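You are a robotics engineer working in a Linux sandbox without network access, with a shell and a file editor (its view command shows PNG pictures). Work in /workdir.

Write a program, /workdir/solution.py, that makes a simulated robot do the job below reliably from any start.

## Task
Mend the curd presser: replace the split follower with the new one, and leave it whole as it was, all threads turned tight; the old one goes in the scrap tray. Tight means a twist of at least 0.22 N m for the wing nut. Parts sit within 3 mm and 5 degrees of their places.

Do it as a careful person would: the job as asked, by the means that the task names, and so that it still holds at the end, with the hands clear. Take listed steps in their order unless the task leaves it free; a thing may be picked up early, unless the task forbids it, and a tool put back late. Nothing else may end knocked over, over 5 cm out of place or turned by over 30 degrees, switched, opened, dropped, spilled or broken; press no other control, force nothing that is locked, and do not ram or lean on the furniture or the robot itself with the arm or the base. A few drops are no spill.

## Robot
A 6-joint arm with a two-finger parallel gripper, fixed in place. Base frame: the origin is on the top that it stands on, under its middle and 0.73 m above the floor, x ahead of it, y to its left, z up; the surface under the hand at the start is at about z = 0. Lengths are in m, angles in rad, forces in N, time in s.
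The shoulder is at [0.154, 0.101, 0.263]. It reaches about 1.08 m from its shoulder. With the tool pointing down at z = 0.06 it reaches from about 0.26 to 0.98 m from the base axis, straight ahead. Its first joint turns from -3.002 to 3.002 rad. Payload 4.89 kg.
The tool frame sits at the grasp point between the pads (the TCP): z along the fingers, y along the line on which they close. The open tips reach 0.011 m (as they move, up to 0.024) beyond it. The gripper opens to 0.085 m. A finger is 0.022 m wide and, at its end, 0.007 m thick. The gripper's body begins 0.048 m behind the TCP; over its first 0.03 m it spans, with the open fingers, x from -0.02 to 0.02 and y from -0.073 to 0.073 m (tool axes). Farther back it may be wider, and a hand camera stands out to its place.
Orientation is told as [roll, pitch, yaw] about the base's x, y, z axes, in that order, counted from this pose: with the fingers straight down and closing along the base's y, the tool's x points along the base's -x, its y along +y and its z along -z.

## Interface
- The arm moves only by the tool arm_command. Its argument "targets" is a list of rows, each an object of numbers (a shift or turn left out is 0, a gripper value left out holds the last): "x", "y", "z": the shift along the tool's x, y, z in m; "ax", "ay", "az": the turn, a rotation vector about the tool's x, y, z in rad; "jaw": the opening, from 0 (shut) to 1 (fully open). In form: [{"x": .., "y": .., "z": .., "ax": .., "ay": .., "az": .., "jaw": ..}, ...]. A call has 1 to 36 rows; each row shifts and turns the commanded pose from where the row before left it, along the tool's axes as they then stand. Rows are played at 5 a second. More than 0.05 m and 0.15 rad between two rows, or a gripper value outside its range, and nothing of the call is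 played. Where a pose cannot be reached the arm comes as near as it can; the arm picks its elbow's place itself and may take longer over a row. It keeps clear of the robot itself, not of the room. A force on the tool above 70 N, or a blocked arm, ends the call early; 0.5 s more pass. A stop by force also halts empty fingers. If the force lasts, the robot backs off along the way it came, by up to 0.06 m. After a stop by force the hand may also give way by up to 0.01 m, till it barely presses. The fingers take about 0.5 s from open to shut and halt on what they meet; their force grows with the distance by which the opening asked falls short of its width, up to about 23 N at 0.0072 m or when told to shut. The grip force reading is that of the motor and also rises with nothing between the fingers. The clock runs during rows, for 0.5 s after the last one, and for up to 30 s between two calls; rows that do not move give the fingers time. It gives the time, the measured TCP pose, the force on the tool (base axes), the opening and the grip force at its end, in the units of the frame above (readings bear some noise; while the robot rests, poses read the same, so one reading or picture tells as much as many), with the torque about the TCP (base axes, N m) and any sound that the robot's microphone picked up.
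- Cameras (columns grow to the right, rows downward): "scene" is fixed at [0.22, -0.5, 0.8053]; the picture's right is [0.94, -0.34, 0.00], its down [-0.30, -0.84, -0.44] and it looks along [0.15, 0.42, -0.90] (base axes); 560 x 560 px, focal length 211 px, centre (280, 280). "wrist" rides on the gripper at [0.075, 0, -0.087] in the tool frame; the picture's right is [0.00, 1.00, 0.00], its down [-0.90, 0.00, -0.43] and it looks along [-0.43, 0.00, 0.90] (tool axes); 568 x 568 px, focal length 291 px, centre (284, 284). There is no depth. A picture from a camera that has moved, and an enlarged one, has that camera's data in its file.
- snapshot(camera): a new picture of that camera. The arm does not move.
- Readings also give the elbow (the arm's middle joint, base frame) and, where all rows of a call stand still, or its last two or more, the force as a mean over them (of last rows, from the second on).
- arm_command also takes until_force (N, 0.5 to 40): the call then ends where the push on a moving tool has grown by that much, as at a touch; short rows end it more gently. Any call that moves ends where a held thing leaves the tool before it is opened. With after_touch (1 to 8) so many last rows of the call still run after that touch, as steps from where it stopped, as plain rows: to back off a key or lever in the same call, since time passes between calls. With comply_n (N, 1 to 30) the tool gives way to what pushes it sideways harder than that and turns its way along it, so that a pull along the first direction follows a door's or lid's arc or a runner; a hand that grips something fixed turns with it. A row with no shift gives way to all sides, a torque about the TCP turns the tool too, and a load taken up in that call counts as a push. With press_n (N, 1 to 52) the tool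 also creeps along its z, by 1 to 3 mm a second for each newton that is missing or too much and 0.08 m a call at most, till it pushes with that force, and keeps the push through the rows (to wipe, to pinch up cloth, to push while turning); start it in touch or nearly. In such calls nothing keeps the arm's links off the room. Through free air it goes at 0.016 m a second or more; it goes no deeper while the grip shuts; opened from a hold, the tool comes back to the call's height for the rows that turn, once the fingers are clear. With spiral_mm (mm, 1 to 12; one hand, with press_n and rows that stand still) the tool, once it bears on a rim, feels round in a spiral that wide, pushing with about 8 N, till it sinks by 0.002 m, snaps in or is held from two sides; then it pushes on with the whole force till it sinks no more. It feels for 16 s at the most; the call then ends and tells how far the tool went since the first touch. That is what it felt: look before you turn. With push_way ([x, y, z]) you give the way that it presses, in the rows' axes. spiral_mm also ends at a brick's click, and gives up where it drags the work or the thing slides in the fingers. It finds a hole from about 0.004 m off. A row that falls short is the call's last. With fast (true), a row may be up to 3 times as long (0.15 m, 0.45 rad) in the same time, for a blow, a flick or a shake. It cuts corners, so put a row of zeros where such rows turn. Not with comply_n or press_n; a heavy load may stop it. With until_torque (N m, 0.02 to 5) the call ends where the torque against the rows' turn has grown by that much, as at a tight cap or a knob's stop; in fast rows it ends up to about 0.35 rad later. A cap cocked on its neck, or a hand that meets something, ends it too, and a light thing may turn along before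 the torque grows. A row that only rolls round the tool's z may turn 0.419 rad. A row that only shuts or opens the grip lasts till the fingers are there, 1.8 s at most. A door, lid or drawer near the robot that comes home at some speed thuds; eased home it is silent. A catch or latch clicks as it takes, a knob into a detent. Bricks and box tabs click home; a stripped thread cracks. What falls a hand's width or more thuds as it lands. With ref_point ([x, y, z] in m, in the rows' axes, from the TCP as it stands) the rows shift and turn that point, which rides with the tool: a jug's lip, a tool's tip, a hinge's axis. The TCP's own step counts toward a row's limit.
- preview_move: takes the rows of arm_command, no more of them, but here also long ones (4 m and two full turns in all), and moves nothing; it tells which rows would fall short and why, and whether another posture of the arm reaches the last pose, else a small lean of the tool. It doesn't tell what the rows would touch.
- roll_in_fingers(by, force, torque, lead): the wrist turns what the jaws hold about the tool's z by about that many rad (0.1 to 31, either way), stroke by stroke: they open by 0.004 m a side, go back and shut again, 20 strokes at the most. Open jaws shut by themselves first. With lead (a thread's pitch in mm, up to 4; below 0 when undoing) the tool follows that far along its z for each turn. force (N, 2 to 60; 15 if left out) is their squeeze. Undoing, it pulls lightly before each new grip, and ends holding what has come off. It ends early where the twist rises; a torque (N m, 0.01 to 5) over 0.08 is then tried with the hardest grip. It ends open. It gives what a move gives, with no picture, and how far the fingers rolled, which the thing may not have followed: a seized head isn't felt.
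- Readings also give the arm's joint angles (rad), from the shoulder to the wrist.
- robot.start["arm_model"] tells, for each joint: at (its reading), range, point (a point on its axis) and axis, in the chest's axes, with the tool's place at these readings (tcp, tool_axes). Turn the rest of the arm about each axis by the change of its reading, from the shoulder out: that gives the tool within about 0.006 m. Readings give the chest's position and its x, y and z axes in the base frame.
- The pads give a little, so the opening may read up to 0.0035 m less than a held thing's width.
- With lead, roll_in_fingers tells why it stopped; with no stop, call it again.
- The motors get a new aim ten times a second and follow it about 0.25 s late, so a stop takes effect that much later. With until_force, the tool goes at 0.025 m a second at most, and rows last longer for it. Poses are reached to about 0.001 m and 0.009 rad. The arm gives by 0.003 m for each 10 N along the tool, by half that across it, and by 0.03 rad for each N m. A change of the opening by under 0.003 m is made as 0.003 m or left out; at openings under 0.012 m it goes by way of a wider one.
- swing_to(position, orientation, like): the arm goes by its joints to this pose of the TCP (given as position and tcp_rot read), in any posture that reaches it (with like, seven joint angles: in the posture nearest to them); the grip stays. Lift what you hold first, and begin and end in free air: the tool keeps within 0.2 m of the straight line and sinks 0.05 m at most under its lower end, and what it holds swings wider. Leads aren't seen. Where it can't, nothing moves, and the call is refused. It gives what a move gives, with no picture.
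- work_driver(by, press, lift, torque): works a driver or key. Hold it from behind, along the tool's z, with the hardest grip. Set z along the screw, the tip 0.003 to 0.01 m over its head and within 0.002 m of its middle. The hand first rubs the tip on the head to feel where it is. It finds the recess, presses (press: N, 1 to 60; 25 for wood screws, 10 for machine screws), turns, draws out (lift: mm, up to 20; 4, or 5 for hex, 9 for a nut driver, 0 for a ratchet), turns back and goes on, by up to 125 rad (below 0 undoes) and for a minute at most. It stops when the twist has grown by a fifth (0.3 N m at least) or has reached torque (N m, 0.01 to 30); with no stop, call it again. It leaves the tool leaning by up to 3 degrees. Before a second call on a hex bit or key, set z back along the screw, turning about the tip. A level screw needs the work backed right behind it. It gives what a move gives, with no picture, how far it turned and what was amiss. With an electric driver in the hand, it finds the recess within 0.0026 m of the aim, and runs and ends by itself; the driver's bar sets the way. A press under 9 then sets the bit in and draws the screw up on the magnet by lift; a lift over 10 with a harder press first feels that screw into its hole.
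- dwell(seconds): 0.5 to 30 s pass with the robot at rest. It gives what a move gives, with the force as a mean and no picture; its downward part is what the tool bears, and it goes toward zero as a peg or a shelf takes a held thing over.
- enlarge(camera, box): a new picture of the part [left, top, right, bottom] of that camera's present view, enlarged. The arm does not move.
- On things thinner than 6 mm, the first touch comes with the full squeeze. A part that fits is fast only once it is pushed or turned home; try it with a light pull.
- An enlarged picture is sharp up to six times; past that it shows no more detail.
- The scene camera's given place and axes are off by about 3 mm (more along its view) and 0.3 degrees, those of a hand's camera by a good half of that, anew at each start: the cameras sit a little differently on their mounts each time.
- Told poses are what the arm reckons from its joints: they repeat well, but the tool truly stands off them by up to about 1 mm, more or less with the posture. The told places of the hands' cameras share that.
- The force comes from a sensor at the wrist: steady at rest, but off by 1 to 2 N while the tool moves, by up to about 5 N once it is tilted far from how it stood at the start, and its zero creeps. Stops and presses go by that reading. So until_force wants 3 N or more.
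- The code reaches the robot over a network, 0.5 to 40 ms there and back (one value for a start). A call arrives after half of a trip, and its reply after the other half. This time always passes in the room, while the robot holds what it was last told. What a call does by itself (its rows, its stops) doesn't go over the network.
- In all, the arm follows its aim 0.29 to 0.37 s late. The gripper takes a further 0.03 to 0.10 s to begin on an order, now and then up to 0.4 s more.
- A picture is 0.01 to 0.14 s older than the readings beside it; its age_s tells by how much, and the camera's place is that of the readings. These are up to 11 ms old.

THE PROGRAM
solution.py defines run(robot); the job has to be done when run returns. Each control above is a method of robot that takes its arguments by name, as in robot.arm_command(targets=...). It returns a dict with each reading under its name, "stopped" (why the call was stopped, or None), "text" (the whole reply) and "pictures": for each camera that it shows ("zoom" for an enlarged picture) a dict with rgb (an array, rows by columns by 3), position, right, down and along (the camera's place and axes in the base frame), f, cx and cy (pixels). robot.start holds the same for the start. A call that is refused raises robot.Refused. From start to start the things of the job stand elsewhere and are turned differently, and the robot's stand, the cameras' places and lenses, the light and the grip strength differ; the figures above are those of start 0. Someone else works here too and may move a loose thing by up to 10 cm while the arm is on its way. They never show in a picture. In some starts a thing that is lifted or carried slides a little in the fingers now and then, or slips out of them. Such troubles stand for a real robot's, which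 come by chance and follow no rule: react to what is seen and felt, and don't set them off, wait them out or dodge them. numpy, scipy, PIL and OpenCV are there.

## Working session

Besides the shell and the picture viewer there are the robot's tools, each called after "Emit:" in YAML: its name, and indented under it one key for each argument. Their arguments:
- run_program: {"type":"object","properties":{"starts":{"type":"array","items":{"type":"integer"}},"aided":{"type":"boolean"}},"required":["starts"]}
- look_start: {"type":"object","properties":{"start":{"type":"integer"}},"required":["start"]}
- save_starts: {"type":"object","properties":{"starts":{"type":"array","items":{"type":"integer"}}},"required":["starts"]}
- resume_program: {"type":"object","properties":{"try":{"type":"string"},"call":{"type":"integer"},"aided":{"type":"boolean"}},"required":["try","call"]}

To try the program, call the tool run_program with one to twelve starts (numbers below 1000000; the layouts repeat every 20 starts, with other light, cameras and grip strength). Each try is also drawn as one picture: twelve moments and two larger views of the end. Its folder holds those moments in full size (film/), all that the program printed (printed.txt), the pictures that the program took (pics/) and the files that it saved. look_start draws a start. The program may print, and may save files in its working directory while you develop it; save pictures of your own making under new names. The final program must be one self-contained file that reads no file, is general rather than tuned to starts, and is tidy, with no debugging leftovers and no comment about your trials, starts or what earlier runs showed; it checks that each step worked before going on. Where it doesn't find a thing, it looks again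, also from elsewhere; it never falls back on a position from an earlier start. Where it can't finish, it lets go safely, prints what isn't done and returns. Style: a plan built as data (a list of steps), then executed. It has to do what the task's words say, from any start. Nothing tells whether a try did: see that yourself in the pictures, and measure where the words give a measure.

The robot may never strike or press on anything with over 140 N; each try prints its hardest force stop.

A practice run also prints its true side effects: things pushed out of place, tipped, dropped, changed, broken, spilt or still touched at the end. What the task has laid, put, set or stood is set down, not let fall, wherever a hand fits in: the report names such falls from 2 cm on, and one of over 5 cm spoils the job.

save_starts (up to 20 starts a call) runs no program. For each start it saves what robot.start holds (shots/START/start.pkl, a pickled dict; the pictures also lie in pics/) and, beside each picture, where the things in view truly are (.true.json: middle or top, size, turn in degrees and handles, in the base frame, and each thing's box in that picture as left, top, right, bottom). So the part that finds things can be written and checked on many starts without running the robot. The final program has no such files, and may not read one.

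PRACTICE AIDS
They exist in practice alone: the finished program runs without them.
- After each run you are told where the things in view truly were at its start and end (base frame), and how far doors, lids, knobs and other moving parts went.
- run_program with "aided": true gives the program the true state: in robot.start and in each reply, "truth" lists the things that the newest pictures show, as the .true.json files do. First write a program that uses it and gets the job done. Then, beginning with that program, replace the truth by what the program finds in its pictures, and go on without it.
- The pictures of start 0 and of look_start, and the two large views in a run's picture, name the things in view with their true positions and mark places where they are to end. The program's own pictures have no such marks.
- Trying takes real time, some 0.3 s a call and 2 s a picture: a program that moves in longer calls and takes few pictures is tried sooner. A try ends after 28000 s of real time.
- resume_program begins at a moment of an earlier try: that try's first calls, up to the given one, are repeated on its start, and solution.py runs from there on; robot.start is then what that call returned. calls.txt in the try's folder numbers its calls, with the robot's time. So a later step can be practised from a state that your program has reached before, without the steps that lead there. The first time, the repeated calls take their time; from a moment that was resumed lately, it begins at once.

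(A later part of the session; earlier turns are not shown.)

```bash
cd /workdir/dev; sed -n 1,330p p4_job.py
```

```text
# ---------------------------------------------------------------------------------- the job

TIGHT = 0.32             # N m: well over the 0.22 asked for
SNUG = 0.12              # N m: a nut that takes this much has stopped running freely
BACK = shift(z=0.045)    # from a grip to where the open fingers are clear of the part


class Part:
    """A loose part: how it is gripped, where it belongs in the presser and where it is."""

    def __init__(self, kind, grip, pinch, width, jaw, home=None, mouth=None):
        self.kind, self.shape = kind, kind.shape
        self.grip = grip         # the TCP's height over its foot when it is held
        self.look = self.shape.corners()[:, 2].max() + 0.030     # and for a close look
        self.pinch = pinch       # the height on its axis at which leaning fingers take it
        self.width = width
        self.jaw = jaw           # the opening that clears it
        self.home = home         # in the presser's frame
        self.mouth = mouth       # the height at which its foot meets what it goes on or in
        self.pose = None
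        self.hold = None         # in the hand's frame

    def corners(self):
        return apply(self.pose, self.shape.corners())


def wing_nut(x):
    return Part(NUT_KIND, 0.026, 0.013, 0.018, 0.6, shift(x, 0, NUT_SEAT), STUD_TOP)


def cross_bar():
    return Part(BAR_KIND, 0.025, 0.012, 0.036, 0.75, shift(z=BAR_FOOT), STUD_TOP)


def follower():
    return Part(FOLLOWER_KIND, 0.056, 0.045, 0.036, 0.75, shift(z=CURD_TOP), MOULD_TOP)


def righting(hold):
    """The hand's lean about its y at which a part with this hold is most upright."""
    return float(np.clip(-math.atan2(hold[0, 2], hold[2, 2]), *LEANS))


class Job:
    """The steps of the plan, and what they share."""

    def __init__(self, robot):
        self.robot = robot
        self.arm = Arm(robot)
        self.presser = None
        self.front = 1           # the presser's side, along its y, with the most bare bench
        self.load = None
        self.tray = Part(TRAY_KIND, 0, 0, 0, 1.0)
        self.parts = {"near nut": wing_nut(-STUD_X), "far nut": wing_nut(STUD_X),
                      "cross bar": cross_bar(), "split follower": follower(),
                      "new follower": follower()}

    # Looking

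    def look(self, at=None, behind=Shape()):
        """A picture of the hand's camera, enlarged round the points `at` if they are given."""
        arm = self.arm
        arm.pause()
        camera = arm.hand @ arm.mount
        whole = View(self.robot.start["pictures"]["wrist"], camera)
        picture = self.picture("wrist", whole, at)
        return View(picture, camera, gripper(arm.gap).at(arm.hand) + behind)

    def picture(self, name, whole, at):
        size = min(whole.rgb.shape[:2])
        if at is not None:
            pixels = whole.project(at)
            side = max(size / 5, 1.5 * np.ptp(pixels, axis=0).max())
            if side < 0.8 * size:
                middle = (pixels.min(axis=0) + pixels.max(axis=0)) / 2
                left, top = (int(n) for n in np.clip(middle - side / 2, 0, size - side - 1))
                box = [left, top, left + int(side), top + int(side)]
                return self.robot.enlarge(camera=name, box=box)["pictures"]["zoom"]
        return self.robot.snapshot(camera=name)["pictures"][name]

    def scene(self):
        return View(self.robot.snapshot(camera="scene")["pictures"]["scene"])

    def lookouts(self, centre, height, spacing):
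        """Pictures from over a place, then from all round it, as far as the arm gets."""
        stations = [(0.0, 0.0, height, 0.0)] + [(0.0, 0.0, LOOKOUT, yaw) for yaw in (PI / 2, -PI / 2)]
        stations += [(x, y, LOOKOUT, 0.0) for x, y, _ in circle(spacing, 0, 6)]
        for x, y, z, yaw in stations:
            hand = self.arm.easy((centre[0] + x, centre[1] + y, z)) @ turn(z=yaw)
            if 0.3 < self.arm.radius(hand) < 0.9:
                try:
                    self.arm.rise(z if x or y else TRAVEL)
                    self.arm.travel(hand)
                except Trouble:
                    continue
                yield self.look()

    def seated(self, part):
        """Whether a part stands on its studs or in the mould."""
        return (upright(part.pose) and part.pose[2, 3] > 0.05
                and apart(part.pose, self.presser @ part.home) < 6 * MM)

    def others(self, part):
        return [other for other in self.parts.values() if other is not part and other.pose is not None]

    def obstacles(self, part, floor):
        """Points on all that is known to stand over the height `floor`, but for one part."""
        things = [((BOARD + STUDS + MOULD), self.presser)] + [
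            (other.shape, other.pose) for other in self.others(part) + [self.tray]]
        points = np.concatenate([apply(pose, shape.edges[:, 0]) for shape, pose in things])
        return points[points[:, 2] > floor + 3 * MM]

    def screen(self, part):
        """The solids on the presser that may stand between the camera and a part."""
        shapes = [other.shape.at(other.pose) for other in self.others(part)
                  if self.seated(other) and not self.seated(part)]
        return sum(shapes, (STUDS + MOULD_WALL).at(self.presser))

    def search(self, view, part, centre, radius, dismissed=()):
        """A part's support and pose near a point on the bench, the board, the tray or the bar."""
        places = part.kind.places(centre, radius)
        for shape, pose, top in ((BOARD, self.presser, BOARD_TOP), (TRAY, self.tray.pose, TRAY_FLOOR)):
            if pose is not None and part is not self.tray:
                inside = np.abs(apply(inverse(pose), places)) < shape.corners().max(axis=0)
                places[inside[:, 0] & inside[:, 1], 2] = top
        if centre[2] > BAR_FOOT:
            places[:, 2] = NUT_SEAT
        taken = [other.pose for other in self.others(part)] + list(dismissed)
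        return sight(view, part.kind, places, taken)

    def leads(self, view, part, centre, dismissed):
        """Supports and poses for a part: from the whole view, then from the presser enlarged."""
        for radius in (0.03, 0.16, 0.45):
            yield self.search(view, part, centre, radius, dismissed)
        if part.kind is NUT_KIND:
            tiles = [(0.06 * i, 0.05 * j, BOARD_TOP) for i, j in QUADRANTS]
            for tile in apply(self.presser, tiles + [(-0.06, 0, NUT_SEAT), (0.06, 0, NUT_SEAT)]):
                if view.shows(tile[None])[0]:
                    close = self.look(tile + circle(0.065, 0, 8), self.screen(part))
                    yield self.search(close, part, tile, 0.07, dismissed)

    def find(self, part):
        """Looks for a part round where it was last seen; gives the picture that shows it."""
        centre = (self.presser if part.pose is None else part.pose)[:3, 3] * [1, 1, 0]
        for view in self.lookouts(centre, TRAVEL, 0.25):
            dismissed = []
            for grade, pose in self.leads(view, part, centre, dismissed):
                if grade > LIKELY:
                    part.pose = pose
                    if part is self.tray or self.view_at(part, pose):
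                        return view
                    dismissed.append(pose)
        raise Trouble("it is nowhere to be seen")

    def view_at(self, part, guess, spread=None):
        """Takes an enlarged picture of a part; tells whether it is near the guessed pose.

        With a `spread` the part can only be as far from the guess as that allows.
        """
        kind = part.kind
        view = self.look(apply(guess, part.shape.corners()), self.screen(part))
        turns = range(20) if kind is NUT_KIND and upright(guess) else [0]
        guesses = [guess @ turn(z=wrap(k * PI / 20, PI)) for k in turns]
        grade, pose = best_fit(view, part.shape, guesses, spread or kind.spread(3 * MM, 0.2),
                               kind.margin * np.array([0.4, 0.25, 0.15, 0.08]))
        if grade < SURE and spread is None:
            grade, pose = max((grade, pose), self.search(view, part, guess[:3, 3], 3 * kind.margin),
                              key=first)
        if grade > BELIEVED:
            part.pose = pose
        return grade > BELIEVED

    def over(self, part, pose, height):
        """The level hand this high over a part's pose, ready to grip it."""
        yaw = heading(pose if part.kind.period else self.presser)
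        return self.arm.easy(pose[:3, 3] + height * UP, yaw, PI)

    # Finding the work

    def survey(self):
        """Finds the presser, the tray and the new follower, and calibrates the hand's camera."""
        self.arm.jaws(1.0)
        views = self.measure_presser()
        for name, part in self.parts.items():
            if name != "new follower":
                part.pose = self.presser @ part.home
        for part in (self.tray, self.parts["new follower"]):
            for view in views:
                grade, pose = self.search(view, part, self.presser[:3, 3], 0.5)
                if grade > BELIEVED:
                    part.pose = pose
                    break
            else:
                self.find(part)
        ground = Ground(views[0], self.presser, 0.35)
        self.front = 1 if ground.cells[ground.bare][:, 1].mean() > 0 else -1

    def presser_leads(self):
        """Poses at which the presser may be, from ever more pictures."""
        pictures = self.robot.start["pictures"]
        places = PRESSER_KIND.places(self.arm.base, 0.95)
        for view in (View(pictures["scene"]), View(pictures["wrist"])):
            yield from seek(view, PRESSER_KIND, places, count=1)
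        for view in self.lookouts(self.robot.start["position"], LOOKOUT, 0.35):
            for each in (view, self.scene()):
                yield from seek(each, PRESSER_KIND, places, count=1)

    def measure_presser(self):
        arm = self.arm
        for lead in self.presser_leads():
            if not 0.3 < arm.radius(lead) < 0.9:
                continue
            arm.rise(LOOKOUT)
            arm.travel(arm.easy(lead[:3, 3] + LOOKOUT * UP, heading(lead), PI))
            views = [self.look()]
            grade, pose = sight(views[0], PRESSER_KIND, PRESSER_KIND.places(lead[:2, 3], 0.12))
            if grade < LIKELY - 0.1:
                continue
            hand = arm.easy(pose[:3, 3] + TRAVEL * UP)
            for yaw in (-0.75 * PI, -0.25 * PI, 0.25 * PI, 0.75 * PI):
                arm.travel(hand @ turn(z=yaw))
                views.append(self.look())
            grade, pose, correction = calibrate(views[1:], pose)
            if grade > LIKELY:
                for view in views:
                    view.camera = view.told @ correction
                arm.mount = arm.mount @ correction
                self.presser = arm.easy(pose[:3, 3], heading(pose), PI)
                return views
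        raise Trouble("the presser is nowhere to be seen")

    def free_places(self, part):
        """Places on the bare bench beside the presser where a part can be laid, the best first."""
        arm = self.arm
        half = part.shape.corners()[:, 0].max() - 0.02
        line = np.linspace([-half, 0, 0], [half, 0, 0], 9)
        for side, yaw, least in ((1, -1, 0.055), (1, -2, 0.04), (-1, 1, 0.055)):
            arm.travel(self.presser @ level((0, 0, LOOKOUT + 0.06), yaw * self.front * PI / 3))
            held = part.shape.at(arm.hand @ part.hold) if arm.loaded else Shape()
            ground = Ground(self.look(behind=held), self.presser, 0.55)
            for other in self.others(part):
                ground.mark(other.pose, 0.025, False)
            spots = ground.cells[::2, ::2].reshape(-1, 3)
            spots = spots[(side * self.front * spots[:, 1] > 0.16) & (np.abs(spots).max(axis=1) < 0.42)]
            room = ground.room(spots[:, None] + line).min(axis=1)
            cost = np.linalg.norm(spots * [0.7, 1, 0], axis=1) - 4 * np.minimum(room, 0.075)
            spots = spots[[index for index in np.argsort(cost) if room[index] > least]]
            while len(spots):
                yield self.presser @ shift(*spots[0])
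                spots = spots[np.linalg.norm(spots - spots[0], axis=1) > 0.035]

    def free_place(self, part, stances=(np.eye(4),)):
        """A free place, and the hand at it in the first of these stances that has room there."""
        arm = self.arm
        obstacles = self.obstacles(part, 0.0)
        for place in self.free_places(part):
            for stance in stances:
                hand = self.over(part, place, part.grip) @ stance
                way = [at_height(hand, TRAVEL), hand, hand @ BACK, at_height(hand @ BACK, TRAVEL)]
                if arm.suits(hand) and arm.clears(hand, part.jaw, obstacles) and arm.reaches(*way):
                    return place, hand
        raise Trouble("there is no free place on the bench")

    # Taking and putting

    def approach(self, part):
        """Finds a part again and brings the open hand as close over it as it can get."""
        arm = self.arm
        arm.jaws(part.jaw)
        for _ in range(6):
            if self.seated(part):
                hand = self.over(part, part.pose, part.look)
            else:
                hand = self.roomy_grip(part, self.find(part))
                while not self.can_descend(part, hand):
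                    if hand[2, 3] > TRAVEL:
                        return
                    hand = shift(z=0.03) @ hand
            arm.travel(hand)
            if self.view_at(part, part.pose):
                return
            part.pose = at_height(part.pose, 0.0)
        raise Trouble("it does not show where it should be")

    def has_room(self, part, hand):
        """Whether the open hand can come straight down to this pose at a loose part."""
        obstacles = self.obstacles(part, part.corners()[:, 2].min())
        return all(self.arm.clears(at_height(hand, z), part.jaw, obstacles)
                   for z in np.arange(hand[2, 3], TRAVEL, 0.02))

    def can_descend(self, part, hand, *further):
        top = at_height(hand, max(hand[2, 3], min(self.arm.aim[2, 3], TRAVEL)))
        return self.has_room(part, hand) and self.arm.reaches(top, hand, *further)

    def roomy_grip(self, part, view):
        """The hand over a loose part, turned to where camera and knuckles have room."""
        arm = self.arm
        ground = Ground(view, level(part.pose[:3, 3] * [1, 1, 0], 0), 0.25)
        for point in np.linspace(-1, 1, 11) * max(0, part.shape.corners()[:, 0].max() - 0.05):
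            ground.mark(part.pose @ shift(point), 0.075, True)
        over = (*part.corners().mean(axis=0)[:2], part.corners()[:, 2].max() + 0.030)
        period = part.kind.period if upright(part.pose) else 0
        hand = arm.easy(over, heading(part.pose), period)
        hands = [hand @ turn(z=yaw) for yaw in np.arange(0, 2 * PI, period or PI / 8)]
        down = shift(z=part.grip - part.look)

        def demerit(choice):
            bulk = apply(turn(z=heading(choice)), [(-0.08, 0, 0), (0, 0.05, 0), (0, -0.05, 0)])
            return 0.005 * abs(arm.twist(choice)) - min(ground.room(bulk).min(), 0.05)

        hands = sorted((each for each in hands if abs(arm.twist(each)) < TWIST_LIMIT), key=demerit)
        return next((each for each in hands if self.can_descend(part, down @ each)), hands[0])

    def holds(self, part):
        return abs(self.arm.gap - part.width) < 4 * MM

    def grasp(self, part):
        """Closes the fingers on a part, wherever it is by now."""
        arm = self.arm
        for _ in range(6):
            self.approach(part)
            askew = wrap(heading(part.pose) - heading(arm.aim), PI) if part.kind.period else 0
            hand = level(part.pose[:3, 3] + part.grip * UP, heading(arm.aim) + askew)
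            if not (self.seated(part) or upright(part.pose) and self.can_descend(part, hand)):
                self.rescue(part)
                continue
            arm.settle(shift(z=part.look - part.grip) @ hand)
            if not arm.feel(hand, 6, 4 * MM):
```

```bash
cd /workdir/dev; sed -n 331,800p p4_job.py
```

```text
                arm.settle(hand)
                arm.jaws(0.0)
                if self.holds(part):
                    part.hold = shift(z=-part.grip)
                    self.load, arm.loaded = part, True
                    return
                arm.jaws(part.jaw)
            arm.rise(part.pose[2, 3] + part.look)
        raise Trouble("the fingers do not get hold of it")

    def leaning_grips(self, part):
        """Hands that can take a toppled or hemmed-in part, those that right it best first."""
        pinch = apply(part.pose, part.pinch * UP)
        floor = part.corners()[:, 2].min()
        square = heading(part.pose if upright(part.pose) else part.pose @ turn(y=-PI / 2))
        choices = []
        for yaw, lean, aside in itertools.product(
                np.arange(0, 2 * PI, PI / 8), np.linspace(LEANS[0], -LEANS[0], 7), (0, -6 * MM, 6 * MM)):
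            corner = np.clip(FINGER_HALF * lean / -LEANS[0] + aside, -FINGER_HALF, FINGER_HALF)
            low = floor + 1.2 * MM + FINGER_HALF * abs(math.sin(lean)) - corner * math.sin(lean)
            tips = level((*pinch[:2], max(low, pinch[2] - 0.015)), square + yaw) @ turn(y=lean)
            width = min(np.ptp(part.corners() @ tips[:3, 1]), 0.042)
            hand = tips @ shift(-corner, 0, tip_reach(width))
            hold = inverse(hand) @ part.pose
            demerit = (tilt(turn(y=righting(hold)) @ hold) + 0.5 * abs(wrap(yaw, PI / 2))
                       + 20 * abs(aside) + 0.1 * abs(lean) + 0.02 * abs(self.arm.twist(hand)))
            if self.arm.suits(hand):
                choices.append((demerit, hand))
        return [hand for _, hand in sorted(choices, key=first)]

    def rescue(self, part):
        """Takes a toppled or hemmed-in part with a leaning hand and stands it on the free bench."""
        arm = self.arm
        arm.rise(TRAVEL)
        obstacles = np.concatenate([self.obstacles(part, part.corners()[:, 2].min()),
                                    apply(part.pose, part.shape.edges[:, 0])])
        for hand in self.leaning_grips(part):
            if arm.clears(hand, part.jaw, obstacles) and self.can_descend(part, hand @ BACK, hand):
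                break
        else:
            raise Trouble("it lies where the fingers cannot get at it")
        arm.move(at_height(hand @ BACK, TRAVEL))
        arm.settle(hand @ BACK)
        arm.feel(hand, 5, 3 * MM)
        arm.jaws(0.0)
        if arm.gap > 0.01:
            part.hold = inverse(hand) @ part.pose
            self.load, arm.loaded = part, True
            arm.move(arm.aim @ BACK)
            self.set_down(part, righting(part.hold))
        else:
            arm.jaws(part.jaw)
        arm.move(arm.aim @ BACK)
        arm.rise(TRAVEL)

    def set_down(self, part, lean):
        """Lowers the held part on to a free place till it touches, and lets go of it."""
        arm = self.arm
        yaws = (0,) if part.kind is BAR_KIND else (0, PI / 2, -PI / 2, PI)
        _, hand = self.free_place(part, [turn(z=yaw) @ turn(y=lean) for yaw in yaws])
        lowest = min(apply(at_height(hand, 0) @ part.hold, part.shape.corners())[:, 2].min(), -0.027)
        arm.travel(at_height(hand, 0.02 - lowest))
        if not arm.feel(at_height(hand, 0.01), 4, 1.5 * MM):
            raise Trouble("the bench is not felt under it")
        self.release()

    def take(self, part):
        """Lifts a part straight up, clear of what it sat on or in."""
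        arm = self.arm
        for _ in range(3):
            self.grasp(part)
            start = arm.aim
            clear = part.mouth + 6 * MM if self.seated(part) else part.pose[2, 3] + 0.01
            if not arm.feel(at_height(start, clear + part.grip), 9, 3 * MM):
                return
            arm.move(start)
            self.release()
            if part.kind is NUT_KIND and self.seated(part):
                self.spin(part, 2 * PI)
            arm.rise(part.pose[2, 3] + part.look)
        raise Trouble("it does not come free")

    def release(self):
        part, self.load = self.load, None
        part.pose = self.arm.hand @ part.hold
        self.arm.jaws(part.jaw)

    def check_hold(self, part):
        """Measures how a part sits in the fingers; tells whether it could be made out."""
        arm = self.arm
        view = self.look(apply(arm.hand @ part.hold, part.shape.corners()))
        slides = [(0, 0, 0, 0, 0, 0)] + [
            sign * np.array(six) for six in ((5 * MM, 0, 0, 0, 0, 0), (0, 0, 0, 0, 0.15, 0))
            for sign in (1, -1)]
        guesses = [arm.hand @ nudge(six) @ part.hold for six in slides]
        spin = {NUT_KIND: 0.2, BAR_KIND: 0.02, FOLLOWER_KIND: 0}[part.kind]
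        grade, pose = best_fit(view, part.shape, guesses, (3 * MM, MM, 3 * MM, 0.01, 0.06, spin),
                               part.kind.margin * np.array([0.4, 0.25, 0.15, 0.08]), arm.hand)
        if grade > LIKELY:
            part.hold = inverse(arm.hand) @ pose
        return grade > LIKELY

    def lower(self, part, target, mouth, entry=np.eye(4)):
        """Lowers the held part to a pose; tells whether it came to rest there.

        From the height `mouth` down it may meet something; `entry` shifts it at that height.
        """
        arm = self.arm
        target = self.over(part, target, 0)
        arm.travel(at_height(target, mouth + 0.015) @ inverse(part.hold))
        self.check_hold(part)
        arm.settle(entry @ at_height(target, mouth + 0.005) @ inverse(part.hold),
                   0.5 * MM if mouth == STUD_TOP else MM)
        met = arm.feel(shift(z=-0.008) @ target @ inverse(part.hold), 4, 1.5 * MM)
        return met and (arm.hand @ part.hold)[2, 3] < target[2, 3] + 4 * MM

    def carry(self, part, target, mouth, entries=(np.eye(4),) * 3):
        """Takes a part to the pose that `target()` gives and sets it down there."""
        arm = self.arm
        for _ in range(8):
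            try:
                self.take(part)
                for entry in entries:
                    pose = target()
                    if self.lower(part, pose, mouth, entry):
                        break
                    arm.rise(mouth + part.grip + 0.01)
                else:
                    raise Trouble("it does not go into its place")
                self.release()
            except Slipped:
                print("  it slipped from the fingers")
                seat = self.seat(part)
                part.pose = seat if apart(arm.hand, seat) < 0.02 else level(arm.hand[:3, 3] * [1, 1, 0], 0)
                self.load = None
                arm.rise(TRAVEL)
                continue
            arm.move(at_height(arm.aim, pose[2, 3] + part.look))
            if self.view_at(part, pose) and upright(part.pose) and apart(part.pose, pose) < 6 * MM:
                return
        raise Trouble("it does not stay where it is put")

    def lay_aside(self, part):
        place, _ = self.free_place(part)
        self.carry(part, lambda: place, 0.005)

    def scrap(self, part):
        self.find(self.tray)
        self.carry(part, self.tray_floor, TRAY.corners()[:, 2].max())

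    def tray_floor(self):
        """The middle of the tray, seen again past the follower in the fingers."""
        arm = self.arm
        for side in (0.07, -0.07):
            arm.travel(self.over(self.load, self.tray.pose, TRAVEL) @ shift(0.06, side))
            view = self.look(behind=FOLLOWER.at(arm.hand @ self.load.hold))
            grade, pose = self.search(view, self.tray, self.tray.pose[:3, 3], 0.2)
            if grade > LIKELY:
                self.tray.pose = pose
                return at_height(pose, TRAY_FLOOR)
        raise Trouble("the tray is out of sight")

    def seat(self, part):
        """Where a part comes to rest in the presser; a nut does so on its stud's tip."""
        return self.presser @ shift(z=THREAD if part.kind is NUT_KIND else 0) @ part.home

    def install(self, part):
        middle = np.eye(4)
        if part.kind is FOLLOWER_KIND:
            middle = shift(*(self.mould() - self.presser)[:3, 3])
        entries = [middle, middle] + [shift(*way) @ middle for way in circle(1.2 * MM, 0, 6)]
        self.carry(part, lambda: self.seat(part), part.mouth, entries)

    def mould(self):
        """Where the empty mould stands; it has a little play on the board."""
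        self.arm.travel(self.presser @ shift(z=TRAVEL))
        view = self.look(apply(self.presser, MOULD.corners()), STUDS.at(self.presser))
        grade, pose = best_fit(view, MOULD, [self.presser], (2 * MM, 2 * MM, 0, 0, 0, 0),
                               (3 * MM, 2 * MM, MM))
        if grade < LIKELY:
            raise Trouble("the mould is not in its place")
        return pose

    # Turning the nuts

    def view_nut(self, nut, rise=3 * MM, across=0.5 * MM):
        """Measures the height and the wings' heading of a nut on its stud."""
        if not self.view_at(nut, nut.pose, (across, across, rise, 0, 0, 0.2)):
            raise Trouble("the nut does not show on its stud")

    def reach_nut(self, nut, **spreads):
        """Brings the open fingers down round a nut on its stud."""
        arm = self.arm
        arm.jaws(nut.jaw)
        arm.travel(self.over(nut, nut.pose, nut.look))
        self.view_nut(nut, **spreads)
        hand = self.over(nut, nut.pose, nut.grip)
        arm.settle(shift(z=nut.look - nut.grip) @ hand)
        if arm.feel(hand, 6, 4 * MM):
            raise Trouble("something is in the fingers' way")
        arm.settle(hand)

    def roll(self, angle, **options):
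        count = math.ceil(abs(angle) / 0.4)
        return self.arm.play([{"az": -angle / count}] * count, **options) if count else True

    def wind_back(self, nut, way):
        """Lines the open fingers up with the wings; gives the turn that is then free."""
        arm = self.arm
        twist = way * arm.twist(level(nut.pose[:3, 3], heading(nut.pose)))
        twist = PI / 2 + 0.6 - (PI / 2 + 0.6 - twist) % PI
        self.roll(arm.twist(arm.aim) - way * twist)
        return twist + PI / 2

    def spin(self, nut, angle):
        """Turns a nut by strokes, undoing it if the angle is positive; tells if it ran freely."""
        arm = self.arm
        way = math.copysign(1, angle)
        misses = 0
        while way * angle > 0.01:
            stroke = way * min(self.wind_back(nut, way), abs(angle))
            foot = min(nut.pose[2, 3] + stroke * PITCH / (2 * PI), NUT_SEAT + THREAD)
            hand = level((*nut.pose[:2, 3], foot + nut.grip), heading(arm.aim))
            if apart(arm.hand, hand) > 0.8 * MM:
                arm.settle(at_height(hand, arm.aim[2, 3]))
            arm.play([{"jaw": 0.0}, as_row(inverse(arm.aim) @ hand)])
            free = self.holds(nut) and self.roll(stroke, **({} if way > 0 else {"until_torque": SNUG}))
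            if self.holds(nut):
                nut.pose = level((*nut.pose[:2, 3], foot), heading(arm.hand))
                arm.jaws(nut.jaw)
                if not free:
                    return False
                angle -= stroke
            elif misses < 4:
                misses += 1
                self.reach_nut(nut)
            else:
                raise Trouble("the fingers do not keep hold of the nut")
        return True

    def unscrew(self, nut):
        """Undoes a nut until it rests loose on its stud's tip."""
        self.reach_nut(nut, rise=0, across=2 * MM)
        nut.home = inverse(self.presser) @ level(nut.pose[:3, 3], heading(self.presser))
        self.spin(nut, PI / 2)
        self.view_nut(nut)
        for _ in range(3):
            self.spin(nut, 2 * PI * (NUT_SEAT + THREAD - nut.pose[2, 3]) / PITCH + PI)
            self.view_nut(nut)
            if nut.pose[2, 3] > NUT_SEAT + THREAD - 1.2 * MM:
                return self.arm.rise(nut.pose[2, 3] + nut.look)
        raise Trouble("the nut does not rise on its thread")

    def run_down(self, nut):
        """Screws a nut down from its stud's tip until it just touches the level bar."""
        self.reach_nut(nut)
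        for _ in range(6):
            free = self.spin(nut, -2 * PI * min(nut.pose[2, 3] - NUT_SEAT, THREAD) / PITCH)
            self.view_nut(nut)
            if nut.pose[2, 3] < NUT_SEAT + (0.4 if free else 1.5) * MM:
                return self.arm.rise(nut.pose[2, 3] + nut.look)
            if not free:
                self.spin(nut, PI)
                self.view_nut(nut)
        raise Trouble("the nut does not run down its thread")

    def tighten(self, nut):
        """Turns a nut on until it bears on the bar, then in small steps until it is tight."""
        arm = self.arm
        self.reach_nut(nut)
        for _ in range(8):
            if not self.spin(nut, -PI):
                self.view_nut(nut)
                torque = self.wring(nut)
                if torque >= TIGHT:
                    print(f"  it took {torque:.2f} N m")
                    return arm.rise(nut.pose[2, 3] + nut.look)
            self.view_nut(nut)
        raise Trouble("the nut does not come tight")

    def wring(self, nut):
        """Twists a nut by one slow stroke at the most; gives the torque that it then held."""
        arm = self.arm
        room = min(self.wind_back(nut, -1), PI / 2)
        arm.settle(level(nut.pose[:3, 3] + nut.grip * UP, heading(arm.aim)))
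        zero, start, torque = arm.torque, arm.twist(arm.aim), 0.0
        arm.jaws(0.0)
        while torque < TIGHT and arm.twist(arm.aim) - start < room:
            arm.play([{"az": 0.025}] * (2 if torque > TIGHT / 2 else 4))
            torque = arm.torque - zero
            if torque >= TIGHT:
                arm.pause()
                torque = arm.torque - zero
        nut.pose = level(nut.pose[:3, 3], heading(arm.hand))
        arm.jaws(nut.jaw)
        return torque

    # Finishing

    def inspect(self):
        """Checks that every part of the presser is back in its place."""
        for name in ("cross bar", "near nut", "far nut"):
            part = self.parts[name]
            self.arm.travel(self.over(part, part.pose, part.look))
            if part.kind is NUT_KIND:
                self.view_nut(part)
            elif not self.view_at(part, part.pose, part.kind.spread(2 * MM, 0.05)):
                raise Trouble(f"the {name} does not show in its place")
            if np.linalg.norm((part.pose - self.presser @ part.home)[:3, 3]) > 3 * MM:
                raise Trouble(f"the {name} is out of its place")

    def withdraw(self):
        self.arm.rise(LOOKOUT)

    def give_up(self):
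        """Sets down what the fingers hold, opens them and lifts the hand clear."""
        arm = self.arm
        steps = [lambda: arm.loaded and self.set_down(self.load, 0.0),
                 lambda: arm.loaded and arm.feel(at_height(arm.aim, 0.01), 4, 2 * MM),
                 lambda: arm.jaws(0.75), lambda: arm.rise(LOOKOUT)]
        for step in steps:
            with contextlib.suppress(Trouble, Slipped, self.robot.Refused):
                step()


PLAN = [
    ("find the presser, the tray and the new follower", Job.survey),
    ("unscrew the near nut", Job.unscrew, "near nut"),
    ("lay the near nut aside", Job.lay_aside, "near nut"),
    ("unscrew the far nut", Job.unscrew, "far nut"),
    ("lay the far nut aside", Job.lay_aside, "far nut"),
    ("lay the cross bar aside", Job.lay_aside, "cross bar"),
    ("put the split follower in the scrap tray", Job.scrap, "split follower"),
    ("put the new follower in the mould", Job.install, "new follower"),
    ("put the cross bar on the studs", Job.install, "cross bar"),
    ("put the far nut on its stud", Job.install, "far nut"),
    ("screw the far nut down", Job.run_down, "far nut"),
    ("put the near nut on its stud", Job.install, "near nut"),
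    ("screw the near nut down", Job.run_down, "near nut"),
    ("tighten the near nut", Job.tighten, "near nut"),
    ("tighten the far nut", Job.tighten, "far nut"),
    ("check the presser", Job.inspect),
    ("lift the hand clear", Job.withdraw),
]


def run(robot):
    job = Job(robot)
    for number, (words, step, *names) in enumerate(PLAN):
        try:
            step(job, *(job.parts[name] for name in names))
        except (Trouble, robot.Refused) as trouble:
            job.give_up()
            print(f"Could not {words}: {trouble}.")
            print("Not done: " + "; ".join(entry[0] for entry in PLAN[number:]) + ".")
            return
        print(f"Done: {words}.")
```

```bash
cd /workdir/dev; cat p9_dev.py x_drops.py x_rescue.py; cat stats.py wring.py t_show.py tools.py; ls ../runs | tail -20; nproc
```

```text
# ======================================================================== DEV ONLY
import pickle as _pickle, time as _time, traceback as _tb, builtins as _bi, os as _os, sys as _sys
_LOG = open('log.txt', 'a')
_state = {'n': 0, 'truth': None, 'job': None, 'fit': 0, 't': 0}
def _log(*a):
    _LOG.write(' '.join(str(x) for x in a) + '\n'); _LOG.flush()
def print(*a):
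    _log('##', *a)
    if not str(a[0]).startswith('Done'): _bi.print(f"[{_state['t']:.0f}s]", *a)
def _p(T):
    e = Rotation.from_matrix(T[:3, :3]).as_euler('ZYX', degrees=True)
    return f"({T[0,3]*1e3:.1f} {T[1,3]*1e3:.1f} {T[2,3]*1e3:.1f} y{e[0]:.1f} p{e[1]:.1f} r{e[2]:.1f})"
def _who():
    names = [f.name for f in _tb.extract_stack() if not f.name.startswith('_') and f.name not in ('run', '<module>', 'play', 'call', '<lambda>', '<genexpr>')]
    return '.'.join(names[-3:])
class _Robot:
    def __init__(s, r): s._r = r; s.start = r.start; s.Refused = r.Refused
    def __getattr__(s, name):
        f = getattr(s._r, name)
        def call(**kw):
            try: rep = f(**kw)
            except s._r.Refused as e:
                _log('REFUSED', name, e); raise
            _state['n'] += 1
            if rep.get('truth'): _state['truth'] = rep['truth']
            if 'position' in rep and name != 'snapshot':
                _state['t'] = rep['t']
                p = np.array(rep['position']) * 1e3; r = np.array(rep['tcp_rot']) * 1e3
                known = ('t:', 'position', 'tcp_rot', 'ft_force', 'torque:', 'finger_gap', 'grasp_force', 'joint angles', 'elbow', 'joints allow', 'chest', 'mean force', 'stopped in', 'stops so far')
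                ex = ' | '.join(l for l in rep['text'].split('\n') if l and not l.startswith(known))
                o = {k: v for k, v in kw.items() if k.startswith('until')}
                _log(f"{_state['n']} t{rep['t']:.1f} {_who()} n{len(kw.get('targets', []))}{o or ''} p {p[0]:.1f} {p[1]:.1f} {p[2]:.1f} r {r[0]:.0f} {r[1]:.0f} {r[2]:.0f} j7 {rep['joint angles'][-1]:.2f} F{rep['ft_force']} Tz{rep['torque'][2]} g{rep['finger_gap']*1e3:.1f}", (rep['stopped'] or '')[:90], ex[:200])
            else:
                _log(_state['n'], name, _who(), rep['text'][:150].replace('\n', ' ') if name == 'preview_move' else '')
            return rep
        return call
_NAMES = {id(NUT): 'nut', id(BAR): 'bar', id(FOLLOWER): 'follower', id(TRAY): 'tray', id(PRESSER): 'presser', id(MOULD): 'mould'}
_best_fit = best_fit
def best_fit(view, shape, guesses, spread, reaches, axes=np.eye(4), **kw):
    source, guesses = guesses, []
    def _tap():
        for g in source:
            guesses.append(g); yield g
    out = _best_fit(view, shape, _tap(), spread, reaches, axes, **kw)
    grade, pose = out
    _state['fit'] += 1; nm = _NAMES.get(id(shape), '?')
    if pose is None:
        _log(f"   FIT{_state['fit']} {nm} {_who()} none of {len(guesses)}")
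    else:
        tr = ''
        if _state['truth']:
            c = apply(pose, (shape.corners().min(0) + shape.corners().max(0)) / 2)
            L = [t for t in _state['truth'] if 'centre' in t and nm in t['name']]
            if L:
                t = min(L, key=lambda t: np.linalg.norm(c - t['centre'])); tr = f"TRUE {[round(x*1e3) for x in t['centre'][:2]]} z{t['foot_top_z'][0]*1e3:.0f} y{t['yaw']} t{t['tilt']}"
        rel = 'inhand' + _p(inverse(axes) @ pose) if not np.allclose(axes, np.eye(4)) else ''
        _log(f"   FIT{_state['fit']} {nm} {_who()} s{grade:.2f} of{len(guesses)} {_p(pose)} {rel} {tr}")
    _os.makedirs('fits', exist_ok=True)
    _pickle.dump(dict(n=_state['n'], focal=view.focal, centre=view.centre, camera=view.camera, solids=view.screen.solids, shape=nm, guesses=guesses, spread=spread, reaches=reaches, axes=axes, pose=pose, grade=grade, truth=_state['truth'], who=_who(),
                      png=cv2.imencode('.png', view.rgb.astype('u1')[..., ::-1])[1]), open(f"fits/{_state['fit']:03d}.pkl", 'wb'))
    return out
_calibrate = calibrate
def calibrate(views, presser):
    g, pose, c = _calibrate(views, presser)
    _log('   CAL', _p(pose), 'corr', _p(c), round(g, 2))
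    return g, pose, c
_run = run
def run(robot):
    try:
        _run(_Robot(robot))
    except Exception:
        _log(_tb.format_exc()); raise
    _bi.print('end at', _state['t'], 'calls', _state['n'])

# deliberate drops for practising the recovery
_DROP = dict(rate=0.022, kinds=None, rng=None, job=None, tell=False)
_Job_init = Job.__init__
def _init(self, robot):
    _Job_init(self, robot); _DROP['job'] = self
    _DROP['rng'] = np.random.default_rng(int(_time.time() * 1000) % 2**31)
Job.__init__ = _init
_play = Arm.play
def _dplay(self, rows, **options):
    job = _DROP['job']
    if self.loaded and not options and job.load is not None and 'x' in rows[0]:
        name = [n for n, p in job.parts.items() if p is job.load][0]
        rate = _DROP['rate'] * (_DROP['kinds'] or {}).get(name.split()[-1], 1)
        hits = np.nonzero(_DROP['rng'].random(len(rows)) < rate)[0]
        if len(hits):
            k = hits[0]
            part = [dict(r) for r in rows[:k + 2]]; part[k]['jaw'] = 0.85
            self.loaded = False
            _play(self, part)
            rel = apply(inverse(job.presser), self.hand[:3, 3]) * 1e3
            print(f"DROP {name} at rel {rel.round().tolist()} in {_who()}")
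            self.pause()
            self.loaded = True; _DROP['tell'] = name.split()[-1]
            self.aim = self.hand; self.loaded = False
            raise Slipped()
    return _play(self, rows, **options)
Arm.play = _dplay
_look = Job.look
def _dlook(self, *a, **k):
    v = _look(self, *a, **k)
    if _DROP['tell'] and _state['truth']:
        L = [t for t in _state['truth'] if _DROP['tell'] in t['name'] and 'centre' in t]
        _log('   LANDED', [(t['name'], (apply(inverse(self.presser), t['centre']) * 1e3).round().tolist(), 'foot', round(t['foot_top_z'][0] * 1e3), 'tilt', t['tilt']) for t in L])
        _DROP['tell'] = False
    return v
Job.look = _dlook
_print1 = print
def print(*a):
    if 'slipped' in str(a[0]) or 'DROP' in str(a[0]) or 'Not done' in str(a[0]): _log('##', *a)
    else: _print1(*a)

def _topple(job, part, across, lean2):
    """pick leaning, set down leaning the other way"""
    arm = job.arm
    job.approach(part)
    orig = job.leaning_grips
    def grips(p):
        out = []
        for h in orig(p):
            hold = inverse(h) @ p.pose
            lean = math.atan2(hold[0, 2], hold[2, 2])
            along = abs(hold[1, 0])
            if lean > 0.7 and (across is None or abs(along - across) < 0.05): out.append(h)
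        return out
    job.leaning_grips = grips
    global righting
    r0 = righting
    sd = job.set_down
    job.set_down = lambda p, lean: sd(p, lean2)
    try:
        job.rescue(part)
    finally:
        job.leaning_grips = orig; job.set_down = sd
    job.find(part)
    print('found', _p(part.pose), 'tilt', round(math.degrees(tilt(part.pose))))

def _run(robot):
    job = Job(robot)
    arm = job.arm
    job.survey()
    nut = job.parts["near nut"]; fol = job.parts["new follower"]
    job.unscrew(nut)
    job.lay_aside(nut)
    for across, lean2 in ((1, 1.05), (1, 0.75), (0, 1.05)):
        try:
            print('topple nut', across, lean2)
            _topple(job, nut, across, lean2)
            job.lay_aside(nut)
            print('nut laid', _p(nut.pose))
        except Slipped:
            print('slipped'); nut.pose = level(arm.hand[:3, 3] * [1, 1, 0], 0); job.load = None; arm.rise(TRAVEL)
        except Trouble as t:
            print('TROUBLE', t); job.give_up(); break
    try:
        print('topple follower')
        _topple(job, fol, None, 1.05)
        job.lay_aside(fol)
        print('follower laid', _p(fol.pose))
    except Slipped:
        print('slipped')
    except Trouble as t:
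        print('TROUBLE', t); job.give_up()
    try:
        print('nut by the board')
        place = job.presser @ shift(0.0, job.front * 0.089) @ turn(z=0.0)
        job.take(nut)
        arm.travel(job.over(nut, place, 0.26) @ shift(0, 0, 0))
        hand = job.over(nut, place, nut.grip)
        # come in from the side, sliding the nut is not needed: let it fall a little
        arm.travel(at_height(hand, 0.125))
        job.release(); arm.rise(TRAVEL)
        nut.pose = at_height(nut.pose, 0)
        job.find(nut)
        print('found', _p(nut.pose), 'tilt', round(math.degrees(tilt(nut.pose))), 'rel', _p(inverse(job.presser) @ nut.pose))
        job.lay_aside(nut)
        print('nut laid', _p(nut.pose))
    except Slipped:
        print('slipped')
    except Trouble as t:
        print('TROUBLE', t); job.give_up()
    job.withdraw()
import sys,re,glob,collections
import numpy as np
D=collections.defaultdict(list)
for f in sorted(sum((glob.glob(f'/workdir/runs/{r}_*/log.txt') for r in sys.argv[1:]),[])):
    for l in open(f):
        m=re.match(r'\s+FIT(\d+) (\w+) (\S+) s([\d.]+)',l)
        if m: D[m[2],m[3].replace('.best_fit','')].append((float(m[4]),f.split('/')[-2][:3]+'/'+f.split('start')[1].split('/')[0]+'#'+m[1]))
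for k,v in sorted(D.items()):
    v.sort(); print(*k,len(v),'med',v[len(v)//2][0],'low',' '.join(f'{a}@{b}' for a,b in v[:3]))
import sys,re,glob
for run in sys.argv[1:]:
  for d in sorted(glob.glob(f'/workdir/runs/{run}*')):
    L=open(d+'/log.txt').read().split('\n')
    try: i=next(k for k,l in enumerate(L) if 'Done: screw the far nut down' in l)
    except StopIteration: continue
    print('==',d.split('/')[-1])
    far=[l for l in L[:i] if 'FIT' in l][-1]
    print('  far run down to',re.search(r'\(\S+ \S+ (\S+)',far).group(1))
    i=next((k for k,l in enumerate(L) if 'Done: screw the near nut down' in l),len(L))
    out=[]
    for l in L[i:]:
        if 'FIT' in l and 'nut' in l:
            m=re.search(r'\(\S+ \S+ (\S+) y(\S+)',l); out.append(f'[z{m.group(1)} y{m.group(2)}]')
        elif re.search(r'tighten.wring n|wring.pause',l):
            m=re.search(r' r \S+ \S+ (\S+) .*Tz(\S+) g(\S+)',l); out.append(f"{float(m.group(1))*0.0573:.0f}:{m.group(2)}/{m.group(3)}")
        elif 'torque grew' in l: out.append('SNUG')
        elif 'Done: tighten' in l: print('  ',' '.join(out)); out=[]
    if len(out)>3: print('  ',' '.join(out))
from t_fits import *
S=load('p1_vision','p2_seek')
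SH=dict(nut=S.NUT,bar=S.BAR,follower=S.FOLLOWER,tray=S.TRAY,presser=S.PRESSER,mould=S.MOULD)
ims=[]
for a in sys.argv[1:]:
    r,rest=a.split('/'); s,n=rest.split('#')
    v,d=loadfit(S,f"/workdir/runs/{r}_start{s}/fits/{int(n):03d}.pkl")
    ims.append(draw(S,v,[(SH[d['shape']],d['pose'])] if d['pose'] is not None else [],1,f"{a} {d['shape']} {d['grade']:.2f}"))
sheet(ims,cols=min(3,len(ims)),size=560)
import pickle, json, glob, sys, time, numpy as np, cv2, math
from scipy.spatial.transform import Rotation
np.set_printoptions(precision=2,suppress=True,linewidth=200)
import importlib.util, types
def load(*parts):
    m=types.ModuleType('sol')
    src='\n'.join(open(f'/workdir/dev/{p}.py').read() for p in parts)
    exec(compile(src,'sol','exec'),m.__dict__); return m
def toolpose(pos,rot):
    T=np.eye(4); T[:3,:3]=Rotation.from_euler('xyz',rot).as_matrix()@np.diag([-1.,1,-1]); T[:3,3]=pos; return T
def draw(S,view,items,zoom=1,text=''):
    im=cv2.resize(view.rgb.clip(0,255).astype('u1'),None,fx=zoom,fy=zoom,interpolation=cv2.INTER_CUBIC)
    for shape,pose in items:
        pts,across,found,w=S.match_edges(view,shape,pose,0)
        if not len(pts): continue
        px=view.project(S.apply(pose,pts)); miss=np.abs(((px-found)*across).sum(1))
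        sl=max(1.2,0.25e-3*view.scale(pose[:3,3]))
        for p,m,ww in zip(px,miss,w):
            cv2.circle(im,tuple(int(round(x*16)) for x in (p+0.5)*zoom-0.5),16,(0,255,0) if m<sl and ww>0.2 else (255,0,255),-1,cv2.LINE_AA,4)
    cv2.putText(im,text,(4,16),0,0.5,(255,255,0),1)
    return im
def sheet(ims,out='/tmp/m.png',cols=3,size=None):
    size=size or ims[0].shape[0]; rows=(len(ims)+cols-1)//cols
    W=np.zeros((rows*size,cols*size,3),'u1')
    for k,im in enumerate(ims): W[k//cols*size:(k//cols+1)*size,k%cols*size:(k%cols+1)*size]=cv2.resize(im,(size,size),interpolation=cv2.INTER_AREA)
    cv2.imwrite(out,W[...,::-1])
def truepose(S,t):
    return S.shift(t['centre'][0],t['centre'][1],t['foot_top_z'][0])@S.turn(z=math.radians(t['yaw']))
def readpic(path):
    d=json.load(open(path[:-4]+'.json')); d['rgb']=cv2.imread(path)[...,::-1].copy(); return d
def tool_of(pic):
    # tool pose from the told wrist camera
    C=np.eye(4); C[:3,:3]=Rotation.from_matrix(np.column_stack([pic['right'],pic['down'],pic['along']])).as_matrix(); C[:3,3]=pic['position']
    M=np.eye(4); a=0.4444; M[:3,:3]=np.column_stack([[0,1,0],[-math.cos(a),0,-math.sin(a)],[-math.sin(a),0,math.cos(a)]]); M[:3,3]=[0.075,0,-0.087]
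    return C@np.linalg.inv(M)
014_start9
015_start0
015_start2
015_start6
016_start0
016_start6
017_start1
017_start10
017_start11
017_start3
017_start4
017_start5
017_start7
017_start8
018_start12
018_start14
018_start16
018_start18
018_start19
018_start6
2
```

```bash
cd /workdir/runs; ls -d 018*; for d in 018*; do echo == $d; grep -E "##|DROP|LANDED|left the tool" $d/log.txt | cut -c1-170 | head -80; cat $d/printed.txt | tail -5; done | head -300
```

```text
018_start12
018_start14
018_start16
018_start18
018_start19
018_start6
== 018_start12
## Done: find the presser, the tray and the new follower.
## Done: unscrew the near nut.
## Done: lay the near nut aside.
## Done: unscrew the far nut.
## Done: lay the far nut aside.
## DROP cross bar at rel [145.0, -86.0, 259.0] in lower.travel.move
##   it slipped from the fingers
   LANDED [('cross bar', [105.0, -166.0, 18.0], 'foot', 0, 'tilt', 90)]
## Could not lay the cross bar aside: it is nowhere to be seen.
## Not done: lay the cross bar aside; put the split follower in the scrap tray; put the new follower in the mould; put the cross bar on the studs; put the far nut on its 
[390s] Could not lay the cross bar aside: it is nowhere to be seen.
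end at 389.5 calls 276
== 018_start14
## Done: find the presser, the tray and the new follower.
## Done: unscrew the near nut.
## Done: lay the near nut aside.
## Done: unscrew the far nut.
## Done: lay the far nut aside.
## Done: lay the cross bar aside.
## DROP split follower at rel [-269.0, 107.0, 89.0] in lower.settle.move
##   it slipped from the fingers
   LANDED [('new follower', [283.0, -41.0, 33.0], 'foot', 0, 'tilt', 0), ('split follower', [-267.0, 108.0, 37.0], 'foot', 4, 'tilt', 0)]
## DROP split follower at rel [54.0, -90.0, 366.0] in set_down.travel.move
## Could not put the split follower in the scrap tray: the tray is out of sight.
## Not done: put the split follower in the scrap tray; put the new follower in the mould; put the cross bar on the studs; put the far nut on its stud; screw the far nut d
[454s] Could not put the split follower in the scrap tray: the tray is out of sight.
end at 453.6 calls 331
== 018_start16
## Done: find the presser, the tray and the new follower.
## Done: unscrew the near nut.
116 t187.5 lower.travel.move n8 p 129.1 -469.8 260.2 r -2 3 -1574 j7 -0.14 F[-0.3, -0.6, 0.7] Tz0.0 g0.0 stopped in row 8: the held thing left the tool; the commanded pos
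##   it slipped from the fingers
## Done: lay the near nut aside.
## Done: unscrew the far nut.
## Done: lay the far nut aside.
## Done: lay the cross bar aside.
304 t443.9 travel.rise.move n4 p 299.1 -469.0 245.9 r -2 0 -1569 j7 0.21 F[0.2, -0.9, 0.0] Tz-0.02 g0.0 stopped in row 4: the held thing left the tool; the commanded pose
##   it slipped from the fingers
## DROP split follower at rel [-271.0, 106.0, 168.0] in lower.travel.move
##   it slipped from the fingers
   LANDED [('new follower', [202.0, -80.0, 33.0], 'foot', 0, 'tilt', 0), ('split follower', [-266.0, 117.0, 37.0], 'foot', 4, 'tilt', 0)]
## DROP split follower at rel [-266.0, 117.0, 117.0] in travel.rise.move
##   it slipped from the fingers
   LANDED [('new follower', [202.0, -80.0, 33.0], 'foot', 0, 'tilt', 0), ('split follower', [-266.0, 118.0, 37.0], 'foot', 4, 'tilt', 0)]
## DROP split follower at rel [-134.0, 23.0, 318.0] in free_places.travel.move
## Could not put the split follower in the scrap tray: the tray is out of sight.
## Not done: put the split follower in the scrap tray; put the new follower in the mould; put the cross bar on the studs; put the far nut on its stud; screw the far nut d
[517s] Could not put the split follower in the scrap tray: the tray is out of sight.
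end at 517.3 calls 377
== 018_start18
## Done: find the presser, the tray and the new follower.
## Done: unscrew the near nut.
## DROP near nut at rel [-84.0, 0.0, 259.0] in travel.rise.move
##   it slipped from the fingers
   LANDED [('wing nut', [-85.0, -1.0, 174.0], 'foot', 163, 'tilt', 0), ('wing nut', [85.0, -0.0, 166.0], 'foot', 156, 'tilt', 0)]
## DROP near nut at rel [0.0, -170.0, 164.0] in lower.travel.move
##   it slipped from the fingers
   LANDED [('wing nut', [-0.0, -171.0, 11.0], 'foot', 0, 'tilt', 0), ('wing nut', [85.0, -0.0, 166.0], 'foot', 156, 'tilt', 0)]
## Done: lay the near nut aside.
## Done: unscrew the far nut.
## Done: lay the far nut aside.
## DROP cross bar at rel [-0.0, 0.0, 259.0] in travel.rise.move
##   it slipped from the fingers
   LANDED [('cross bar', [0.0, 0.0, 147.0], 'foot', 138, 'tilt', 0)]
## Done: lay the cross bar aside.
## Done: put the split follower in the scrap tray.
## Done: put the new follower in the mould.
## Done: put the cross bar on the studs.
449 t582.2 travel.rise.move n9 p 131.2 -609.5 121.6 r -5 -5 -1569 j7 -0.10 F[-0.8, 0.2, -1.2] Tz-0.02 g0.0 stopped in row 4: the held thing left the tool; the commanded p
##   it slipped from the fingers
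## DROP far nut at rel [85.0, 0.0, 260.0] in lower.travel.move
##   it slipped from the fingers
   LANDED [('wing nut', [-0.0, -171.0, 11.0], 'foot', 0, 'tilt', 0), ('wing nut', [154.0, -102.0, 8.0], 'foot', -6, 'tilt', 125)]
499 t645.9 grasp.rescue.move n2 p 216.0 -698.4 64.5 r 2 -523 2184 j7 2.70 F[-1.0, 0.2, -2.2] Tz-0.09 g8.4 stopped in row 2: the held thing left the tool; the commanded po
##   it slipped from the fingers
## DROP far nut at rel [214.0, -75.0, 69.0] in grasp.rescue.move
##   it slipped from the fingers
   LANDED [('wing nut', [-0.0, -171.0, 11.0], 'foot', 0, 'tilt', 0), ('wing nut', [208.0, -77.0, 8.0], 'foot', -6, 'tilt', 125)]
## DROP far nut at rel [225.0, -74.0, 140.0] in travel.rise.move
##   it slipped from the fingers
   LANDED [('wing nut', [-0.0, -171.0, 11.0], 'foot', 0, 'tilt', 0), ('wing nut', [226.0, -74.0, 8.0], 'foot', -6, 'tilt', 125)]
## DROP far nut at rel [181.0, -170.0, 94.0] in set_down.travel.move
##   it slipped from the fingers
   LANDED [('wing nut', [-0.0, -171.0, 11.0], 'foot', 0, 'tilt', 0), ('wing nut', [100.0, -174.0, 9.0], 'foot', -7, 'tilt', 90)]
## Done: put the far nut on its stud.
## Done: screw the far nut down.
## Done: put the near nut on its stud.
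## Done: screw the near nut down.
##   it took 0.35 N m
## Done: tighten the near nut.
##   it took 0.34 N m
## Done: tighten the far nut.
## Done: check the presser.
## Done: lift the hand clear.
[1139s]   it took 0.35 N m
[1172s]   it took 0.34 N m
end at 1189.2 calls 946
== 018_start19
## Done: find the presser, the tray and the new follower.
## Done: unscrew the near nut.
## Done: lay the near nut aside.
## Done: unscrew the far nut.
## DROP far nut at rel [90.0, -170.0, 117.0] in lower.travel.move
##   it slipped from the fingers
   LANDED [('wing nut', [-0.0, -170.0, 11.0], 'foot', 0, 'tilt', 0), ('wing nut', [89.0, -169.0, 11.0], 'foot', 0, 'tilt', 0)]
## DROP far nut at rel [24.0, -48.0, 376.0] in set_down.travel.move
##   it slipped from the fingers
   LANDED [('wing nut', [-0.0, -170.0, 11.0], 'foot', 0, 'tilt', 0), ('wing nut', [3.0, -299.0, 8.0], 'foot', -6, 'tilt', 125)]
## DROP far nut at rel [83.0, -187.0, 260.0] in lower.travel.move
##   it slipped from the fingers
   LANDED [('wing nut', [-0.0, -170.0, 11.0], 'foot', 0, 'tilt', 0), ('wing nut', [78.0, -197.0, 11.0], 'foot', 0, 'tilt', 0)]
## Done: lay the far nut aside.
## Done: lay the cross bar aside.
## DROP split follower at rel [-154.0, 127.0, 260.0] in tray_floor.travel.move
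##   it slipped from the fingers
   LANDED [('new follower', [190.0, -113.0, 33.0], 'foot', 0, 'tilt', 0), ('split follower', [-113.0, 315.0, 32.0], 'foot', -39, 'tilt', 121)]
## Done: put the split follower in the scrap tray.
## Done: put the new follower in the mould.
## DROP cross bar at rel [181.0, -260.0, 236.0] in travel.rise.move
##   it slipped from the fingers
   LANDED [('cross bar', [180.0, -256.0, 9.0], 'foot', 0, 'tilt', 0)]
## Done: put the cross bar on the studs.
## DROP far nut at rel [87.0, -98.0, 260.0] in lower.travel.move
##   it slipped from the fingers
   LANDED [('wing nut', [-0.0, -170.0, 11.0], 'foot', 0, 'tilt', 0), ('wing nut', [91.0, -97.0, 11.0], 'foot', 0, 'tilt', 0)]
## Done: put the far nut on its stud.
## Done: screw the far nut down.
## DROP near nut at rel [-1.0, -170.0, 186.0] in travel.rise.move
##   it slipped from the fingers
   LANDED [('wing nut', [-2.0, -170.0, 11.0], 'foot', 0, 'tilt', 0), ('wing nut', [85.0, 0.0, 167.0], 'foot', 156, 'tilt', 0)]
## DROP near nut at rel [-2.0, -170.0, 210.0] in travel.rise.move
##   it slipped from the fingers
   LANDED [('wing nut', [-2.0, -170.0, 11.0], 'foot', 0, 'tilt', 0), ('wing nut', [85.0, 0.0, 167.0], 'foot', 156, 'tilt', 0)]
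## Done: put the near nut on its stud.
## Done: screw the near nut down.
##   it took 0.33 N m
## Done: tighten the near nut.
##   it took 0.37 N m
## Done: tighten the far nut.
## Done: check the presser.
## Done: lift the hand clear.
[1229s]   it took 0.33 N m
[1302s]   it took 0.37 N m
end at 1320.0 calls 1083
== 018_start6
## Done: find the presser, the tray and the new follower.
## Done: unscrew the near nut.
## Done: lay the near nut aside.
## Done: unscrew the far nut.
## DROP far nut at rel [95.0, -122.0, 259.0] in lower.travel.move
##   it slipped from the fingers
   LANDED [('wing nut', [-1.0, -171.0, 11.0], 'foot', 0, 'tilt', 0), ('wing nut', [54.0, -275.0, 9.0], 'foot', -7, 'tilt', 90)]
## DROP far nut at rel [100.0, -170.0, 117.0] in lower.travel.move
##   it slipped from the fingers
   LANDED [('wing nut', [-1.0, -171.0, 11.0], 'foot', 0, 'tilt', 0), ('wing nut', [99.0, -170.0, 11.0], 'foot', 0, 'tilt', 0)]
## Done: lay the far nut aside.
## Done: lay the cross bar aside.
## DROP split follower at rel [-271.0, 104.0, 98.0] in lower.travel.move
##   it slipped from the fingers
   LANDED [('new follower', [241.0, 2.0, 33.0], 'foot', 0, 'tilt', 0), ('split follower', [-273.0, 97.0, 37.0], 'foot', 4, 'tilt', 0)]
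## DROP split follower at rel [21.0, -38.0, 397.0] in set_down.travel.move
## Could not put the split follower in the scrap tray: the tray is out of sight.
## Not done: put the split follower in the scrap tray; put the new follower in the mould; put the cross bar on the studs; put the far nut on its stud; screw the far nut d
[515s] Could not put the split follower in the scrap tray: the tray is out of sight.
end at 514.7 calls 384
```

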